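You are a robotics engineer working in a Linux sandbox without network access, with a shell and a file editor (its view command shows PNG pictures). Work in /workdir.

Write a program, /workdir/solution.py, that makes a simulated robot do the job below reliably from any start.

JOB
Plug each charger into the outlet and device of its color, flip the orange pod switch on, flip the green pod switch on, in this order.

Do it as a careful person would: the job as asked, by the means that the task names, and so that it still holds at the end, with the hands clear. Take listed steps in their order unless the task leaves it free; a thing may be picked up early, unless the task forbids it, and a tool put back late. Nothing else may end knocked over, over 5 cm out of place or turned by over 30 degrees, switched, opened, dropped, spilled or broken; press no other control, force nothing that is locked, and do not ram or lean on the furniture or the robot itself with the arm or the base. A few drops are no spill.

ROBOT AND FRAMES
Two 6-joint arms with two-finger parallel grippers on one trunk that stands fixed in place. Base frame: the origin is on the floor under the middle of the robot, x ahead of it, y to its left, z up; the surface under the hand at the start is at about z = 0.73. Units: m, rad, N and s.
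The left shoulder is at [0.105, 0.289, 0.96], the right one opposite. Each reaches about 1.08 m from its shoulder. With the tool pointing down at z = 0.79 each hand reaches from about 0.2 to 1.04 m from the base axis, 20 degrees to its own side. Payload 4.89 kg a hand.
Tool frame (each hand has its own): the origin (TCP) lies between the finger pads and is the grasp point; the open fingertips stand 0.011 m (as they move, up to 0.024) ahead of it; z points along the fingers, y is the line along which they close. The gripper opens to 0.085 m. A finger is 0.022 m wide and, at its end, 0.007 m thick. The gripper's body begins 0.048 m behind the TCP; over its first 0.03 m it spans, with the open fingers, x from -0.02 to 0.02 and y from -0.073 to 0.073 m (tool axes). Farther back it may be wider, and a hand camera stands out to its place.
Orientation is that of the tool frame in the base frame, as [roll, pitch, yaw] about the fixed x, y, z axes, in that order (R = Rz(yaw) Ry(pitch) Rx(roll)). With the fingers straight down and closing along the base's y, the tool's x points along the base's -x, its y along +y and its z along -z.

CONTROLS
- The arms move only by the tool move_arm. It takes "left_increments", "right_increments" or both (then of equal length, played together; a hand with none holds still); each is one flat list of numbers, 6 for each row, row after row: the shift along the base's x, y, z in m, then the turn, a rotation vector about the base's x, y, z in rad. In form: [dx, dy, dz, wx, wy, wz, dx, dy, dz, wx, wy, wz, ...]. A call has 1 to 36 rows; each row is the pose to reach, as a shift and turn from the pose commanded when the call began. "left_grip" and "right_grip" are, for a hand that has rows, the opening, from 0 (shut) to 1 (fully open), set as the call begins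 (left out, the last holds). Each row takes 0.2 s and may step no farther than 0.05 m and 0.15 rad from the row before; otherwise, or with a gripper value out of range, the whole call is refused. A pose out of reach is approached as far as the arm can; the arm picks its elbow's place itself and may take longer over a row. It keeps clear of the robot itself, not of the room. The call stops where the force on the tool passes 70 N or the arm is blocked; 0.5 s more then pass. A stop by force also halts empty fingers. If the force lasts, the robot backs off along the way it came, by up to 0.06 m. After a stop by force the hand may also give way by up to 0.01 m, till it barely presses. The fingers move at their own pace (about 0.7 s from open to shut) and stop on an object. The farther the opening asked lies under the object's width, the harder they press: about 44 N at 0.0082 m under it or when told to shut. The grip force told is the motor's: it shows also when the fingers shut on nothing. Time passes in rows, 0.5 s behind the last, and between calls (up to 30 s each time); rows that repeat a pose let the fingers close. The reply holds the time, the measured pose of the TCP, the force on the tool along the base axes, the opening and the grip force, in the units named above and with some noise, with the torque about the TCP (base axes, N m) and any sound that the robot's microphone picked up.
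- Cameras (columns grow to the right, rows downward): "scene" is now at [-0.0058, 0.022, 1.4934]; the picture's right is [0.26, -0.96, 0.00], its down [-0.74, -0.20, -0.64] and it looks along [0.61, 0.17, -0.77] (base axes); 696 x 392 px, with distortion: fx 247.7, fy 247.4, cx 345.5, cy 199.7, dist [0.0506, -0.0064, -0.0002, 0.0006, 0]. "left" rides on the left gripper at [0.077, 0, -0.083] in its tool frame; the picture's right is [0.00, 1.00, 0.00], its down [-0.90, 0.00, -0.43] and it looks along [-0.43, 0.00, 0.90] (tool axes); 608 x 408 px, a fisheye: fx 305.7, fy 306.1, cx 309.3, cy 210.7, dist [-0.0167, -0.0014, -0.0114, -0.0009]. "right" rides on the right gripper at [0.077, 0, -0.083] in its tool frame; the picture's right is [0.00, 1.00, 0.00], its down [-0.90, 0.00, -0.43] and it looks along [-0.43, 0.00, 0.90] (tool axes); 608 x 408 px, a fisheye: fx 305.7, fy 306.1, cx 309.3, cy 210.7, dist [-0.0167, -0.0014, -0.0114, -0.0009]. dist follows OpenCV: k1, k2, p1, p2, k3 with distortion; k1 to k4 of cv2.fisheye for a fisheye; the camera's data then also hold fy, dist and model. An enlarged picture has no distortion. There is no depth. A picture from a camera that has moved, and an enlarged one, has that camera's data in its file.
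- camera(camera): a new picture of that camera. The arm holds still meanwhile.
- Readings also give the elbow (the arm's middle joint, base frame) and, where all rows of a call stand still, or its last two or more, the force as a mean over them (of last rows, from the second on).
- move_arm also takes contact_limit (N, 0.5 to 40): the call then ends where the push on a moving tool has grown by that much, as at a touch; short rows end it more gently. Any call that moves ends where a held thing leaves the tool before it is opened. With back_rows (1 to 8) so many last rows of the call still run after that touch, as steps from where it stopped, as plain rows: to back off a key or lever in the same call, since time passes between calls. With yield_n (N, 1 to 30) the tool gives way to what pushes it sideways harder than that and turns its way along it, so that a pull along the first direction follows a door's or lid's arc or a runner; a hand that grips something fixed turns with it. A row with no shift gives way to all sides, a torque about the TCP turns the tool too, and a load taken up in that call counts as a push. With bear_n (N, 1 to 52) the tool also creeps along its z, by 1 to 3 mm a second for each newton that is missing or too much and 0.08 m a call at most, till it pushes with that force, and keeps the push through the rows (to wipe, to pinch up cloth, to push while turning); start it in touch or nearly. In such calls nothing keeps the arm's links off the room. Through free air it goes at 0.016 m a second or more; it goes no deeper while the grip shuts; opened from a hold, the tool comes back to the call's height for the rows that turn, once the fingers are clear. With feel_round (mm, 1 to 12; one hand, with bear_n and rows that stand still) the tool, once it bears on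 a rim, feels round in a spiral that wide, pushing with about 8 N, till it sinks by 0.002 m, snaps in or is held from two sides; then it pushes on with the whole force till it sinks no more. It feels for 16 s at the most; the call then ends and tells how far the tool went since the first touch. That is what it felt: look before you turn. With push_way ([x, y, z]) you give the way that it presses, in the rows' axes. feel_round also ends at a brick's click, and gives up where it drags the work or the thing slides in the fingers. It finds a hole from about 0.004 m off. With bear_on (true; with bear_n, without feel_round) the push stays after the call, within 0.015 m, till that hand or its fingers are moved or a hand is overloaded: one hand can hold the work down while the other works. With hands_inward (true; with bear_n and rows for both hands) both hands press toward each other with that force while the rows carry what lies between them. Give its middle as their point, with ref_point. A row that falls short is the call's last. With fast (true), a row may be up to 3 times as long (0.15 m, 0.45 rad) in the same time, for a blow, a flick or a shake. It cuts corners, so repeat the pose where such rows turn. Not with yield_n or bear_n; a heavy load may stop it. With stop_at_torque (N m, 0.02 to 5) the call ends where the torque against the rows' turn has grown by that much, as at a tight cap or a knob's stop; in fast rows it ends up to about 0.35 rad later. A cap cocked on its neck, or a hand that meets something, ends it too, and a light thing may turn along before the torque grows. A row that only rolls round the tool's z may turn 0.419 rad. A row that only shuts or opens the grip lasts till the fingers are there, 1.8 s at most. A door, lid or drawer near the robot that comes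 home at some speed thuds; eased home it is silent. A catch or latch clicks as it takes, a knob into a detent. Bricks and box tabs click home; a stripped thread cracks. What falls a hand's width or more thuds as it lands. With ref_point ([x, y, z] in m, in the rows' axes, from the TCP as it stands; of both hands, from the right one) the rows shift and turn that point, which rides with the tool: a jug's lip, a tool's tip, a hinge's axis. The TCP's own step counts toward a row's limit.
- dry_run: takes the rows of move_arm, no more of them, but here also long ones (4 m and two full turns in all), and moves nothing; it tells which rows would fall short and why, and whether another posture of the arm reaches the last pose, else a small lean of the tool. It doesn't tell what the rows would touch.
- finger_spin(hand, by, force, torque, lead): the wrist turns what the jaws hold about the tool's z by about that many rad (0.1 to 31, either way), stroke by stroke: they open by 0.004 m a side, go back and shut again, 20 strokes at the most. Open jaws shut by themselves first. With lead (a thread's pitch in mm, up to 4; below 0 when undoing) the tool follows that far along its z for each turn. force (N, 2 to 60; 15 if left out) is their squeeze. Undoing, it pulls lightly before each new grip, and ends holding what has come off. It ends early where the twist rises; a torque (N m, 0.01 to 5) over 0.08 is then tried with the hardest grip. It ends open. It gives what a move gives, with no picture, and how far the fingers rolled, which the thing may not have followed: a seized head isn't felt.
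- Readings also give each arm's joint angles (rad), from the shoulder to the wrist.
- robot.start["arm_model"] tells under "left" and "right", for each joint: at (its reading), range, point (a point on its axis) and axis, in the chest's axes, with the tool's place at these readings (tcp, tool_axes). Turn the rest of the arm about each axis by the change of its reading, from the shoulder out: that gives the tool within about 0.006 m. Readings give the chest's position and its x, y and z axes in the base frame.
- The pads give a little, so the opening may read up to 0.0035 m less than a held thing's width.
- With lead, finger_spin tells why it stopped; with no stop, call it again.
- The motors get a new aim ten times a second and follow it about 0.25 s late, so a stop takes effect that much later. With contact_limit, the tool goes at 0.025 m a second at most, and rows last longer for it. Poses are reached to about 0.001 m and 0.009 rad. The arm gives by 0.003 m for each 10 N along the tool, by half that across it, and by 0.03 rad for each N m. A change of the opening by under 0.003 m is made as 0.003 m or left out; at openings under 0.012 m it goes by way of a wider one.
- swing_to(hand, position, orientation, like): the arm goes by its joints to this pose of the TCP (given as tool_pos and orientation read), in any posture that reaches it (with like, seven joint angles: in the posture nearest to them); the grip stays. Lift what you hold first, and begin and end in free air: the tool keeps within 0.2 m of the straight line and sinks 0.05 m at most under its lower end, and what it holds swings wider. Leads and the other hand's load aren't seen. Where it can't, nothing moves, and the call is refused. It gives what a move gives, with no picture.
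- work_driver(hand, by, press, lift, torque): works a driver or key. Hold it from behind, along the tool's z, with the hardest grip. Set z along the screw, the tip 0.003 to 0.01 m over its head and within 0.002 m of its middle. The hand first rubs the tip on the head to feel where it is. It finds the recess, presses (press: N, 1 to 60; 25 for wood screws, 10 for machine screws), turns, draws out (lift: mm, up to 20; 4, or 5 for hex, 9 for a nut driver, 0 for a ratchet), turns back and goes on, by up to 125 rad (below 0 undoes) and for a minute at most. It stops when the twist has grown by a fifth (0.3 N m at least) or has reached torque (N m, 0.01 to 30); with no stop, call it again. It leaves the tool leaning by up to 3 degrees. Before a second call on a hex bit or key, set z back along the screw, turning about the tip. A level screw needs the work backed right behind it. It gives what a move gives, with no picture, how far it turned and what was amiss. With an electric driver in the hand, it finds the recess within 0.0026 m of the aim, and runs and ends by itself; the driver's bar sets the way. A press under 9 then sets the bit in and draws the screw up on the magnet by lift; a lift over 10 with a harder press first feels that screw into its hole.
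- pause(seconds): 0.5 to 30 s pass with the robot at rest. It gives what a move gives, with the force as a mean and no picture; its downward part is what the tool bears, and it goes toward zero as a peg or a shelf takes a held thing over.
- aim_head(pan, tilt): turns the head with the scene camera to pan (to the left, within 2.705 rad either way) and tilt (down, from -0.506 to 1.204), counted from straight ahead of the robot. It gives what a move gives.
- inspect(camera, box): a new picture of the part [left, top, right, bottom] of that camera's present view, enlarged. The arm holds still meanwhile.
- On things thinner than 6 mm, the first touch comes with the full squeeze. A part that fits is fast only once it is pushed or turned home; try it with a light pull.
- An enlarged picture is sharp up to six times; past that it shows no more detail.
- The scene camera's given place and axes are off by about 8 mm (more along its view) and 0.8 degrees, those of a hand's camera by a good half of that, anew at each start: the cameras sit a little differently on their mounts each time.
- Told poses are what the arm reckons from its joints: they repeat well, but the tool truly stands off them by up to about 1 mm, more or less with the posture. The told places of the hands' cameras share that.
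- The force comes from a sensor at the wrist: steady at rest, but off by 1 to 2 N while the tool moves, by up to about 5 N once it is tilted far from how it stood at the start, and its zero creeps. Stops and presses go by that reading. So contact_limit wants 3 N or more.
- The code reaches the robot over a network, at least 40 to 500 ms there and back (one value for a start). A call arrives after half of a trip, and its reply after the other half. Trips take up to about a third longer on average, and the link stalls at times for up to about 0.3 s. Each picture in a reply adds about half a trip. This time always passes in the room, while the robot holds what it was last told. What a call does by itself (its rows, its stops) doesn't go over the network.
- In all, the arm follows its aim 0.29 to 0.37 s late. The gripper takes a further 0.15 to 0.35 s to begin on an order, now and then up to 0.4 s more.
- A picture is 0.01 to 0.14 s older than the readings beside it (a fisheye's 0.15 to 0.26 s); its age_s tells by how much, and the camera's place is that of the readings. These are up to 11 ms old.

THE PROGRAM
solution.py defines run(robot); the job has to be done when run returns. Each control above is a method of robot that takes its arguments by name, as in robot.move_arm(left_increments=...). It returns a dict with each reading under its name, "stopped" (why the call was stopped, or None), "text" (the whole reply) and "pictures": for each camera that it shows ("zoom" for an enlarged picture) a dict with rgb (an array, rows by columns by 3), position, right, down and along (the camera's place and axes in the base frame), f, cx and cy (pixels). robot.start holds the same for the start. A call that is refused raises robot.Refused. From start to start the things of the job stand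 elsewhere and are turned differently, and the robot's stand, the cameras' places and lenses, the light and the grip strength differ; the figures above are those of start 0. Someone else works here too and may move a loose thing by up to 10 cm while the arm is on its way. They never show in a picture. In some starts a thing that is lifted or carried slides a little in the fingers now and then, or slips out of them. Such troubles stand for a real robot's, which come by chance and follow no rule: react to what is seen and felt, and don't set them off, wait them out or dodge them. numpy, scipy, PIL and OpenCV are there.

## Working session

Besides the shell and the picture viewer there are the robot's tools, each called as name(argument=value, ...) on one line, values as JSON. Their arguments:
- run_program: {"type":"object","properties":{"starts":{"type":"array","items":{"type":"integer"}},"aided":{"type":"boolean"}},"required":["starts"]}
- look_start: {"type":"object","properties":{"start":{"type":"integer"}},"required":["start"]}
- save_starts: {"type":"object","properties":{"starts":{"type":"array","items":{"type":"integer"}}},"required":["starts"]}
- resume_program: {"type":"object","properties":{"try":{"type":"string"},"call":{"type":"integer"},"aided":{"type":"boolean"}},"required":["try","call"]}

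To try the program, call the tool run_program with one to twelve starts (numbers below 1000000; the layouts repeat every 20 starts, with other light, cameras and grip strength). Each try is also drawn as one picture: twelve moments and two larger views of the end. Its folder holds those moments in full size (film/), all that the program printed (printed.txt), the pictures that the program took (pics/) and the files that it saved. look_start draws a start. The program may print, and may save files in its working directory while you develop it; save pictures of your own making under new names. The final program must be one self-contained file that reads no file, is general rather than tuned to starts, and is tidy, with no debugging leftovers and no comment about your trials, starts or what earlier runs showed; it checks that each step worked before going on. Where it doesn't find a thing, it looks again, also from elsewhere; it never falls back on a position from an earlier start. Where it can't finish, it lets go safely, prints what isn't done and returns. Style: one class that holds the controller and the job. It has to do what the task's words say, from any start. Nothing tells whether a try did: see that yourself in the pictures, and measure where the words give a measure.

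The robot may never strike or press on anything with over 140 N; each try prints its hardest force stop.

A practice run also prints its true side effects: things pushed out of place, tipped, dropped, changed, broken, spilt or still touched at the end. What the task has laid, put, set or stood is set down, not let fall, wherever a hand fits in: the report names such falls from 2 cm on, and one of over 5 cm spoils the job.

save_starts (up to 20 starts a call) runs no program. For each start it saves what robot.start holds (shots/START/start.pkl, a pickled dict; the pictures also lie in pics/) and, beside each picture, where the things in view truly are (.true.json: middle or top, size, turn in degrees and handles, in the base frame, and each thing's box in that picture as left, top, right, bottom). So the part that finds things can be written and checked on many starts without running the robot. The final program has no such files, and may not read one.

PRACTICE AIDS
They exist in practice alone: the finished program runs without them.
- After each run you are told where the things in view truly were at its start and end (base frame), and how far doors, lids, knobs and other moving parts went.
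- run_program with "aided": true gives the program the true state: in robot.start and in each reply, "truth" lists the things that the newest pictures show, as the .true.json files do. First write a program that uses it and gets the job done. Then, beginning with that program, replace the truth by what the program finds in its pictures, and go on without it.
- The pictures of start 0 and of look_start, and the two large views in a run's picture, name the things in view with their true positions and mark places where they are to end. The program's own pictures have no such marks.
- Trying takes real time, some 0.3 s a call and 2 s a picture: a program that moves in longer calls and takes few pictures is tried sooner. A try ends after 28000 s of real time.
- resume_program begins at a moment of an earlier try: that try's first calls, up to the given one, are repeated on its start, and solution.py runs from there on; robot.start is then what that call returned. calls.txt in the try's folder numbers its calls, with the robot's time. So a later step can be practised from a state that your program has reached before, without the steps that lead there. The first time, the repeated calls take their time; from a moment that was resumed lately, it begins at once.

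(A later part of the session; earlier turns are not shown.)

run_program(starts=[220,221,222,223,224,225,226,227,228,229])

```text
start 220: the program ran to its end; ended at 469 s after 289 calls; force stops 0; side effects: none; picture: runs/034_start220/film.png
truly, at the start (base frame, m): orange charger lead middle [0.627, 0.211, 0.734]; orange charger middle [0.668, 0.468, 0.747], turned -22.0 degrees; orange charger plug middle [0.634, -0.037, 0.736], turned -166.0 degrees; green charger lead middle [0.603, 0.278, 0.733]; green charger middle [0.573, 0.525, 0.747], turned -6.0 degrees; green charger plug middle [0.678, 0.054, 0.736], turned -150.0 degrees; blue charger lead middle [0.426, 0.165, 0.733]; blue charger middle [0.476, 0.396, 0.747], turned -24.0 degrees; blue charger plug middle [0.427, -0.06, 0.736], turned -168.0 degrees; charging chart middle [0.892, 0.255, 0.863], turned -88.0 degrees
truly, at the end (base frame, m): orange charger lead middle [0.601, 0.361, 0.744]; orange charger middle [0.697, 0.535, 0.772], turned -90.0 degrees; orange charger plug middle [0.706, 0.186, 0.776], turned -90.0 degrees; green charger lead middle [0.611, 0.278, 0.746]; green charger middle [0.698, 0.45, 0.772], turned -90.0 degrees; green charger plug middle [0.706, 0.106, 0.776], turned -91.0 degrees; blue charger lead middle [0.621, 0.179, 0.751]; blue charger middle [0.698, 0.365, 0.772], turned -90.0 degrees; blue charger plug middle [0.706, -0.01, 0.763], turned -90.0 degrees; green pod switch middle [0.748, 0.102, 0.789], slid to 0.006 (shut 0.0, open 0.006); charging chart middle [0.892, 0.255, 0.863], turned -88.0 degrees; red shaft gear middle [0.624, -0.378, 0.77], turned -90.0 degrees; receiver module middle [0.678, -0.25, 0.755], turned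 -90.0 degrees; drive housing middle [0.525, -0.32, 0.751], turned -90.0 degrees
truly, parts that move: red mailer right inner wall turns from 90 (shut) to 0 (open) degrees: 0 at the start, 0 to 0 on the way, 0 at the end; orange pod switch slides from 0 (shut) to 6 (open) mm: -0 at the start, -0 to 6 on the way, 6 at the end; green pod switch slides from 0 (shut) to 6 (open) mm: -0 at the start, -0 to 6 on the way, 6 at the end
orange charger is plugged in
green charger is plugged in
blue charger is plugged in
green plug is plugged in
orange plug is plugged in
blue plug is plugged in
the orange pod is switched on
the green pod is switched on
all steps are done

start 221: the program ran to its end; ended at 469 s after 301 calls; force stops 0; side effects: none; picture: runs/034_start221/film.png
truly, at the start (base frame, m): orange charger lead middle [0.62, 0.227, 0.733]; orange charger middle [0.67, 0.482, 0.747], turned -24.0 degrees; orange charger plug middle [0.621, -0.022, 0.736], turned -168.0 degrees; green charger lead middle [0.568, 0.329, 0.733]; green charger middle [0.597, 0.575, 0.747], turned -19.0 degrees; green charger plug middle [0.589, 0.093, 0.736], turned -163.0 degrees; blue charger lead middle [0.453, 0.263, 0.733]; blue charger middle [0.497, 0.495, 0.747], turned -23.0 degrees; blue charger plug middle [0.46, 0.038, 0.736], turned -167.0 degrees; yellow gear middle [0.624, -0.192, 0.752], turned -90.0 degrees; receiver module middle [0.678, -0.2, 0.755], turned -90.0 degrees; white gear middle [0.624, -0.26, 0.752], turned -90.0 degrees; battery pack middle [0.678, -0.26, 0.756], turned -90.0 degrees; drive housing middle [0.525, -0.27, 0.751], turned -90.0 degrees; red shaft gear middle [0.624, -0.328, 0.77], turned -90.0 degrees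; drive motor middle [0.678, -0.32, 0.755], turned -90.0 degrees
truly, at the end (base frame, m): orange charger lead middle [0.606, 0.41, 0.744]; orange charger middle [0.698, 0.585, 0.772], turned -90.0 degrees; orange charger plug middle [0.705, 0.237, 0.776], turned -90.0 degrees; green charger lead middle [0.61, 0.33, 0.744]; green charger middle [0.698, 0.5, 0.772], turned -90.0 degrees; green charger plug middle [0.706, 0.157, 0.776], turned -90.0 degrees; blue charger lead middle [0.62, 0.229, 0.751]; blue charger middle [0.698, 0.415, 0.772], turned -90.0 degrees; blue charger plug middle [0.706, 0.04, 0.763], turned -90.0 degrees; green pod switch middle [0.748, 0.153, 0.789], slid to 0.006 (shut 0.0, open 0.006); charging chart middle [0.898, 0.343, 0.863], turned -89.0 degrees; receiver module middle [0.678, -0.2, 0.755], turned -90.0 degrees; yellow gear middle [0.624, -0.192, 0.752], turned -90.0 degrees
truly, parts that move: orange pod switch slides from 0 (shut) to 6 (open) mm: -0 at the start, -0 to 6 on the way, 6 at the end; green pod switch slides from 0 (shut) to 6 (open) mm: -0 at the start, -0 to 6 on the way, 6 at the end
orange charger is plugged in
green charger is plugged in
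blue charger is plugged in
orange plug is plugged in
green plug is plugged in
blue plug is plugged in
the orange pod is switched on
the green pod is switched on
all steps are done

start 222: the program ran to its end; ended at 417 s after 301 calls; force stops 0; side effects: none; picture: runs/034_start222/film.png
truly, at the start (base frame, m): orange charger lead middle [0.643, 0.255, 0.733]; orange charger middle [0.661, 0.515, 0.747], turned -17.0 degrees; orange charger plug middle [0.676, 0.009, 0.736], turned -161.0 degrees; green charger lead middle [0.557, 0.3, 0.733]; green charger middle [0.58, 0.547, 0.747], turned -18.0 degrees; green charger plug middle [0.583, 0.065, 0.736], turned -162.0 degrees; blue charger lead middle [0.491, 0.291, 0.733]; blue charger middle [0.51, 0.526, 0.747], turned -17.0 degrees; blue charger plug middle [0.521, 0.068, 0.736], turned -161.0 degrees; yellow gear middle [0.624, -0.192, 0.752], turned -90.0 degrees; receiver module middle [0.678, -0.2, 0.755], turned -90.0 degrees; white gear middle [0.624, -0.26, 0.752], turned -90.0 degrees; battery pack middle [0.678, -0.26, 0.756], turned -90.0 degrees; drive housing middle [0.525, -0.27, 0.751], turned -90.0 degrees; red shaft gear middle [0.624, -0.328, 0.77], turned -90.0 degrees; drive motor middle [0.678, -0.32, 0.755], turned -90.0 degrees
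truly, at the end (base frame, m): orange charger lead middle [0.601, 0.412, 0.745]; orange charger middle [0.698, 0.585, 0.772], turned -90.0 degrees; orange charger plug middle [0.705, 0.236, 0.776], turned -90.0 degrees; green charger lead middle [0.607, 0.329, 0.745]; green charger middle [0.698, 0.5, 0.772], turned -90.0 degrees; green charger plug middle [0.706, 0.156, 0.776], turned -90.0 degrees; blue charger lead middle [0.62, 0.229, 0.75]; blue charger middle [0.698, 0.415, 0.772], turned -90.0 degrees; blue charger plug middle [0.705, 0.04, 0.762], turned -90.0 degrees; green pod switch middle [0.748, 0.152, 0.789], slid to 0.006 (shut 0.0, open 0.006); charging chart middle [0.895, 0.361, 0.863], turned -87.0 degrees; receiver module middle [0.678, -0.2, 0.755], turned -90.0 degrees
truly, parts that move: orange pod switch slides from 0 (shut) to 6 (open) mm: -0 at the start, -0 to 6 on the way, 6 at the end; green pod switch slides from 0 (shut) to 6 (open) mm: -0 at the start, -0 to 6 on the way, 6 at the end
orange charger is plugged in
green charger is plugged in
blue charger is plugged in
orange plug is plugged in
green plug is plugged in
blue plug is plugged in
the orange pod is switched on
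the green pod is switched on
all steps are done

start 223: the program ran to its end; ended at 444 s after 268 calls; force stops 0; side effects: none; picture: runs/034_start223/film.png
truly, at the start (base frame, m): orange charger lead middle [0.639, 0.313, 0.733]; orange charger middle [0.661, 0.572, 0.747], turned -18.0 degrees; orange charger plug middle [0.665, 0.066, 0.736], turned -162.0 degrees; green charger lead middle [0.557, 0.25, 0.733]; green charger middle [0.58, 0.497, 0.747], turned -18.0 degrees; green charger plug middle [0.583, 0.015, 0.736], turned -162.0 degrees; blue charger lead middle [0.426, 0.155, 0.733]; blue charger middle [0.403, 0.39, 0.747], turned -7.0 degrees; blue charger plug middle [0.495, -0.059, 0.736], turned -151.0 degrees; yellow gear middle [0.624, -0.242, 0.752], turned -90.0 degrees; receiver module middle [0.678, -0.25, 0.755], turned -90.0 degrees; white gear middle [0.624, -0.31, 0.752], turned -90.0 degrees; drive housing middle [0.525, -0.32, 0.751], turned -90.0 degrees; battery pack middle [0.678, -0.31, 0.756], turned -90.0 degrees; red shaft gear middle [0.624, -0.378, 0.77], turned -90.0 degrees; drive motor middle [0.678, -0.37, 0.755], turned -90.0 degrees
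truly, at the end (base frame, m): orange charger lead middle [0.602, 0.362, 0.745]; orange charger middle [0.698, 0.535, 0.772], turned -90.0 degrees; orange charger plug middle [0.706, 0.186, 0.776], turned -90.0 degrees; green charger lead middle [0.605, 0.279, 0.745]; green charger middle [0.698, 0.45, 0.772], turned -90.0 degrees; green charger plug middle [0.705, 0.106, 0.776], turned -91.0 degrees; blue charger lead middle [0.62, 0.179, 0.751]; blue charger middle [0.698, 0.365, 0.772], turned -90.0 degrees; blue charger plug middle [0.706, -0.01, 0.763], turned -90.0 degrees; green pod switch middle [0.748, 0.102, 0.789], slid to 0.006 (shut 0.0, open 0.006); charging chart middle [0.901, 0.26, 0.863], turned -89.0 degrees; red shaft gear middle [0.624, -0.378, 0.77], turned -90.0 degrees; receiver module middle [0.678, -0.25, 0.755], turned -90.0 degrees; drive housing middle [0.525, -0.32, 0.751], turned -90.0 degrees; yellow gear middle [0.624, -0.242, 0.752], turned -90.0 degrees
truly, parts that move: orange pod switch slides from 0 (shut) to 6 (open) mm: -0 at the start, -0 to 6 on the way, 6 at the end; green pod switch slides from 0 (shut) to 6 (open) mm: -0 at the start, -0 to 6 on the way, 6 at the end
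green charger is plugged in
orange charger is plugged in
blue charger is plugged in
orange plug is plugged in
green plug is plugged in
blue plug is plugged in
the orange pod is switched on
the green pod is switched on
all steps are done

start 224: the program ran to its end; ended at 467 s after 280 calls; force stops 0; side effects: none; picture: runs/034_start224/film.png
truly, at the start (base frame, m): orange charger lead middle [0.728, 0.231, 0.733]; orange charger middle [0.738, 0.491, 0.747], turned -15.0 degrees; orange charger plug middle [0.767, -0.015, 0.736], turned -159.0 degrees; green charger lead middle [0.609, 0.201, 0.733]; green charger middle [0.651, 0.445, 0.747], turned -23.0 degrees; green charger plug middle [0.615, -0.036, 0.736], turned -167.0 degrees; blue charger lead middle [0.59, 0.314, 0.733]; blue charger middle [0.61, 0.548, 0.747], turned -17.0 degrees; blue charger plug middle [0.627, 0.098, 0.736], turned -162.0 degrees; yellow gear middle [0.724, -0.192, 0.752], turned -90.0 degrees; drive housing middle [0.625, -0.27, 0.751], turned -90.0 degrees; receiver module middle [0.778, -0.2, 0.755], turned -90.0 degrees; white gear middle [0.724, -0.26, 0.752], turned -90.0 degrees; battery pack middle [0.778, -0.26, 0.756], turned -90.0 degrees; red shaft gear middle [0.724, -0.328, 0.77], turned -90.0 degrees
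truly, at the end (base frame, m): orange charger lead middle [0.701, 0.414, 0.744]; orange charger middle [0.798, 0.585, 0.772], turned -90.0 degrees; orange charger plug middle [0.805, 0.236, 0.776], turned -90.0 degrees; green charger lead middle [0.707, 0.325, 0.747]; green charger middle [0.798, 0.5, 0.772], turned -90.0 degrees; green charger plug middle [0.806, 0.156, 0.776], turned -90.0 degrees; blue charger lead middle [0.72, 0.231, 0.747]; blue charger middle [0.798, 0.414, 0.772], turned -90.0 degrees; blue charger plug middle [0.806, 0.04, 0.763], turned -90.0 degrees; green pod switch middle [0.848, 0.152, 0.789], slid to 0.006 (shut 0.0, open 0.006); charging chart middle [1.001, 0.299, 0.863], turned -92.0 degrees; receiver module middle [0.778, -0.2, 0.755], turned -90.0 degrees; yellow gear middle [0.724, -0.192, 0.752], turned -90.0 degrees
truly, parts that move: red mailer right front ear turns from 90 (shut) to 0 (open) degrees: -0 at the start, -0 to -0 on the way, -0 at the end; red mailer right outer wall turns from 90 (shut) to 0 (open) degrees: -0 at the start, -0 to -0 on the way, -0 at the end; red mailer right inner wall turns from 90 (shut) to 0 (open) degrees: 0 at the start, 0 to 0 on the way, 0 at the end; red mailer right wall top turns from 90 (shut) to 0 (open) degrees: 0 at the start, 0 to 0 on the way, 0 at the end; orange pod switch slides from 0 (shut) to 6 (open) mm: -0 at the start, -0 to 6 on the way, 6 at the end; green pod switch slides from 0 (shut) to 6 (open) mm: -0 at the start, -0 to 6 on the way, 6 at the end
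orange charger is plugged in
green charger is plugged in
blue charger is plugged in
orange plug is plugged in
blue plug is plugged in
green plug is plugged in
the orange pod is switched on
the green pod is switched on
all steps are done

start 225: the program ran to its end; ended at 444 s after 275 calls; force stops 0; side effects: none; picture: runs/034_start225/film.png
truly, at the start (base frame, m): orange charger lead middle [0.625, 0.208, 0.733]; orange charger middle [0.654, 0.467, 0.747], turned -19.0 degrees; orange charger plug middle [0.645, -0.039, 0.736], turned -163.0 degrees; green charger lead middle [0.563, 0.245, 0.733]; green charger middle [0.58, 0.492, 0.747], turned -17.0 degrees; green charger plug middle [0.595, 0.01, 0.736], turned -161.0 degrees; blue charger lead middle [0.454, 0.131, 0.733]; blue charger middle [0.471, 0.367, 0.747], turned -16.0 degrees; blue charger plug middle [0.487, -0.091, 0.736], turned -160.0 degrees; yellow gear middle [0.624, -0.242, 0.752], turned -90.0 degrees; receiver module middle [0.678, -0.25, 0.755], turned -90.0 degrees; white gear middle [0.624, -0.31, 0.752], turned -90.0 degrees; battery pack middle [0.678, -0.31, 0.756], turned -90.0 degrees; drive housing middle [0.525, -0.32, 0.751], turned -90.0 degrees; red shaft gear middle [0.624, -0.378, 0.77], turned -90.0 degrees; drive motor middle [0.678, -0.37, 0.755], turned -90.0 degrees
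truly, at the end (base frame, m): orange charger lead middle [0.6, 0.362, 0.745]; orange charger middle [0.698, 0.535, 0.772], turned -90.0 degrees; orange charger plug middle [0.705, 0.186, 0.776], turned -90.0 degrees; green charger lead middle [0.605, 0.279, 0.745]; green charger middle [0.698, 0.45, 0.771], turned -90.0 degrees; green charger plug middle [0.705, 0.106, 0.776], turned -90.0 degrees; blue charger lead middle [0.621, 0.179, 0.751]; blue charger middle [0.698, 0.365, 0.772], turned -90.0 degrees; blue charger plug middle [0.706, -0.01, 0.763], turned -90.0 degrees; green pod switch middle [0.748, 0.102, 0.789], slid to 0.006 (shut 0.0, open 0.006); charging chart middle [0.899, 0.298, 0.863], turned -89.0 degrees; red shaft gear middle [0.624, -0.378, 0.77], turned -90.0 degrees; receiver module middle [0.678, -0.25, 0.755], turned -90.0 degrees; drive housing middle [0.525, -0.32, 0.751], turned -90.0 degrees; yellow gear middle [0.624, -0.242, 0.752], turned -90.0 degrees
truly, parts that move: red mailer right inner wall turns from 90 (shut) to 0 (open) degrees: 0 at the start, 0 to 0 on the way, 0 at the end; orange pod switch slides from 0 (shut) to 6 (open) mm: -0 at the start, -0 to 6 on the way, 6 at the end; green pod switch slides from 0 (shut) to 6 (open) mm: -0 at the start, -0 to 6 on the way, 6 at the end
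orange charger is plugged in
green charger is plugged in
blue charger is plugged in
orange plug is plugged in
green plug is plugged in
blue plug is plugged in
the orange pod is switched on
the green pod is switched on
all steps are done

start 226: the program ran to its end; ended at 442 s after 317 calls; force stops 0; side effects: none; picture: runs/034_start226/film.png
truly, at the start (base frame, m): orange charger lead middle [0.642, 0.236, 0.734]; orange charger middle [0.675, 0.494, 0.747], turned -20.0 degrees; orange charger plug middle [0.656, -0.012, 0.736], turned -164.0 degrees; green charger lead middle [0.615, 0.296, 0.733]; green charger middle [0.61, 0.544, 0.747], turned -11.0 degrees; green charger plug middle [0.668, 0.065, 0.736], turned -156.0 degrees; blue charger lead middle [0.471, 0.17, 0.733]; blue charger middle [0.469, 0.406, 0.747], turned -12.0 degrees; blue charger plug middle [0.521, -0.049, 0.736], turned -156.0 degrees; yellow gear middle [0.624, -0.242, 0.752], turned -90.0 degrees
truly, at the end (base frame, m): orange charger lead middle [0.602, 0.359, 0.745]; orange charger middle [0.698, 0.535, 0.771], turned -90.0 degrees; orange charger plug middle [0.706, 0.187, 0.776], turned -90.0 degrees; green charger lead middle [0.616, 0.283, 0.743]; green charger middle [0.698, 0.45, 0.772], turned -90.0 degrees; green charger plug middle [0.706, 0.107, 0.775], turned -90.0 degrees; blue charger lead middle [0.623, 0.179, 0.749]; blue charger middle [0.698, 0.365, 0.772], turned -90.0 degrees; blue charger plug middle [0.706, -0.01, 0.763], turned -90.0 degrees; green pod switch middle [0.748, 0.103, 0.789], slid to 0.006 (shut 0.0, open 0.006); charging chart middle [0.891, 0.26, 0.863], turned -89.0 degrees; red shaft gear middle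 [0.624, -0.378, 0.77], turned -90.0 degrees; receiver module middle [0.678, -0.25, 0.755], turned -90.0 degrees; drive housing middle [0.525, -0.32, 0.751], turned -90.0 degrees; yellow gear middle [0.624, -0.242, 0.752], turned -90.0 degrees
truly, parts that move: orange pod switch slides from 0 (shut) to 6 (open) mm: -0 at the start, -0 to 6 on the way, 6 at the end; green pod switch slides from 0 (shut) to 6 (open) mm: -0 at the start, -0 to 6 on the way, 6 at the end
orange charger is plugged in
green charger is plugged in
blue charger is plugged in
green plug is plugged in
orange plug is plugged in
blue plug is plugged in
the orange pod is switched on
the green pod is switched on
all steps are done

start 227: the program ran to its end; ended at 468 s after 291 calls; force stops 0; side effects: none; picture: runs/034_start227/film.png
truly, at the start (base frame, m): orange charger lead middle [0.637, 0.249, 0.733]; orange charger middle [0.675, 0.506, 0.747], turned -21.0 degrees; orange charger plug middle [0.649, 0.001, 0.736], turned -165.0 degrees; green charger lead middle [0.637, 0.448, 0.733]; green charger middle [0.672, 0.698, 0.747], turned -16.0 degrees; green charger plug middle [0.689, 0.216, 0.736], turned -160.0 degrees; blue charger lead middle [0.476, 0.231, 0.733]; blue charger middle [0.445, 0.465, 0.747], turned -5.0 degrees; blue charger plug middle [0.552, 0.019, 0.736], turned -149.0 degrees; yellow gear middle [0.624, -0.142, 0.752], turned -90.0 degrees; receiver module middle [0.678, -0.15, 0.755], turned -90.0 degrees; white gear middle [0.624, -0.21, 0.752], turned -90.0 degrees; battery pack middle [0.678, -0.21, 0.756], turned -90.0 degrees; drive housing middle [0.525, -0.22, 0.751], turned -90.0 degrees; red shaft gear middle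 [0.624, -0.278, 0.77], turned -90.0 degrees
truly, at the end (base frame, m): orange charger lead middle [0.602, 0.461, 0.744]; orange charger middle [0.698, 0.635, 0.772], turned -90.0 degrees; orange charger plug middle [0.705, 0.286, 0.776], turned -90.0 degrees; green charger lead middle [0.607, 0.379, 0.746]; green charger middle [0.698, 0.55, 0.772], turned -90.0 degrees; green charger plug middle [0.706, 0.206, 0.776], turned -91.0 degrees; blue charger lead middle [0.62, 0.278, 0.751]; blue charger middle [0.698, 0.465, 0.772], turned -90.0 degrees; blue charger plug middle [0.706, 0.09, 0.763], turned -90.0 degrees; green pod switch middle [0.748, 0.202, 0.789], slid to 0.006 (shut 0.0, open 0.006); charging chart middle [0.898, 0.35, 0.863], turned -88.0 degrees; receiver module middle [0.678, -0.15, 0.755], turned -90.0 degrees; yellow gear middle [0.624, -0.142, 0.752], turned -90.0 degrees
truly, parts that move: orange pod switch slides from 0 (shut) to 6 (open) mm: -0 at the start, -0 to 6 on the way, 6 at the end; green pod switch slides from 0 (shut) to 6 (open) mm: -0 at the start, -0 to 6 on the way, 6 at the end
orange charger is plugged in
green charger is plugged in
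blue charger is plugged in
green plug is plugged in
orange plug is plugged in
blue plug is plugged in
the orange pod is switched on
the green pod is switched on
all steps are done

start 228: the program ran to its end; ended at 476 s after 277 calls; force stops 0; side effects: none; picture: runs/034_start228/film.png
truly, at the start (base frame, m): orange charger lead middle [0.734, 0.32, 0.733]; orange charger middle [0.77, 0.578, 0.747], turned -21.0 degrees; orange charger plug middle [0.748, 0.072, 0.736], turned -165.0 degrees; green charger lead middle [0.668, 0.334, 0.733]; green charger middle [0.695, 0.581, 0.747], turned -19.0 degrees; green charger plug middle [0.692, 0.099, 0.736], turned -163.0 degrees; blue charger lead middle [0.586, 0.174, 0.733]; blue charger middle [0.541, 0.406, 0.747], turned -1.0 degrees; blue charger plug middle [0.676, -0.032, 0.736], turned -145.0 degrees; yellow gear middle [0.724, -0.192, 0.752], turned -90.0 degrees; drive housing middle [0.625, -0.27, 0.751], turned -90.0 degrees; white gear middle [0.724, -0.26, 0.752], turned -90.0 degrees; receiver module middle [0.778, -0.2, 0.755], turned -90.0 degrees; battery pack middle [0.778, -0.26, 0.756], turned -90.0 degrees; red shaft gear middle [0.724, -0.328, 0.77], turned -90.0 degrees; drive motor middle [0.778, -0.32, 0.755], turned -90.0 degrees
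truly, at the end (base frame, m): orange charger lead middle [0.701, 0.413, 0.744]; orange charger middle [0.797, 0.585, 0.772], turned -90.0 degrees; orange charger plug middle [0.805, 0.236, 0.776], turned -90.0 degrees; green charger lead middle [0.706, 0.329, 0.745]; green charger middle [0.798, 0.5, 0.772], turned -90.0 degrees; green charger plug middle [0.806, 0.156, 0.776], turned -91.0 degrees; blue charger lead middle [0.72, 0.229, 0.751]; blue charger middle [0.798, 0.415, 0.772], turned -90.0 degrees; blue charger plug middle [0.805, 0.04, 0.763], turned -90.0 degrees; green pod switch middle [0.848, 0.152, 0.789], slid to 0.006 (shut 0.0, open 0.006); charging chart middle [1.008, 0.343, 0.863], turned -90.0 degrees; receiver module middle [0.778, -0.2, 0.755], turned -90.0 degrees; yellow gear middle [0.724, -0.192, 0.752], turned -90.0 degrees
truly, parts that move: red mailer right inner wall turns from 90 (shut) to 0 (open) degrees: 0 at the start, 0 to 0 on the way, 0 at the end; red mailer right front ear turns from 90 (shut) to 0 (open) degrees: -0 at the start, -0 to -0 on the way, -0 at the end; red mailer right wall top turns from 90 (shut) to 0 (open) degrees: 0 at the start, 0 to 0 on the way, 0 at the end; red mailer right outer wall turns from 90 (shut) to 0 (open) degrees: -0 at the start, -0 to -0 on the way, -0 at the end; orange pod switch slides from 0 (shut) to 6 (open) mm: -0 at the start, -0 to 6 on the way, 6 at the end; green pod switch slides from 0 (shut) to 6 (open) mm: -0 at the start, -0 to 6 on the way, 6 at the end
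orange charger is plugged in
green charger is plugged in
blue charger is plugged in
orange plug is plugged in
green plug is plugged in
blue plug is plugged in
the orange pod is switched on
the green pod is switched on
all steps are done

start 229: the program ran to its end; ended at 514 s after 293 calls; force stops 0; side effects: none; picture: runs/034_start229/film.png
truly, at the start (base frame, m): orange charger lead middle [0.6, 0.179, 0.733]; orange charger middle [0.65, 0.433, 0.747], turned -28.0 degrees; orange charger plug middle [0.567, -0.067, 0.736], turned -172.0 degrees; green charger lead middle [0.566, 0.329, 0.733]; green charger middle [0.638, 0.566, 0.747], turned -29.0 degrees; green charger plug middle [0.546, 0.093, 0.736], turned -173.0 degrees; blue charger lead middle [0.43, 0.149, 0.733]; blue charger middle [0.439, 0.385, 0.747], turned -15.0 degrees; blue charger plug middle [0.47, -0.072, 0.736], turned -159.0 degrees
truly, at the end (base frame, m): orange charger lead middle [0.603, 0.362, 0.745]; orange charger middle [0.698, 0.535, 0.772], turned -90.0 degrees; orange charger plug middle [0.706, 0.187, 0.776], turned -90.0 degrees; green charger lead middle [0.606, 0.28, 0.745]; green charger middle [0.698, 0.45, 0.772], turned -90.0 degrees; green charger plug middle [0.706, 0.107, 0.776], turned -90.0 degrees; blue charger lead middle [0.62, 0.179, 0.751]; blue charger middle [0.698, 0.365, 0.772], turned -90.0 degrees; blue charger plug middle [0.706, -0.01, 0.763], turned -90.0 degrees; green pod switch middle [0.748, 0.103, 0.789], slid to 0.006 (shut 0.0, open 0.006); charging chart middle [0.899, 0.283, 0.863], turned -89.0 degrees; red shaft gear middle [0.624, -0.378, 0.77], turned -90.0 degrees; receiver module middle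 [0.678, -0.25, 0.755], turned -90.0 degrees; drive housing middle [0.525, -0.32, 0.751], turned -90.0 degrees; yellow gear middle [0.624, -0.242, 0.752], turned -90.0 degrees
truly, parts that move: orange pod switch slides from 0 (shut) to 6 (open) mm: -0 at the start, -0 to 6 on the way, 6 at the end; green pod switch slides from 0 (shut) to 6 (open) mm: -0 at the start, -0 to 6 on the way, 6 at the end
orange charger is plugged in
green charger is plugged in
blue charger is plugged in
orange plug is plugged in
green plug is plugged in
blue plug is plugged in
the orange pod is switched on
the green pod is switched on
all steps are done
```

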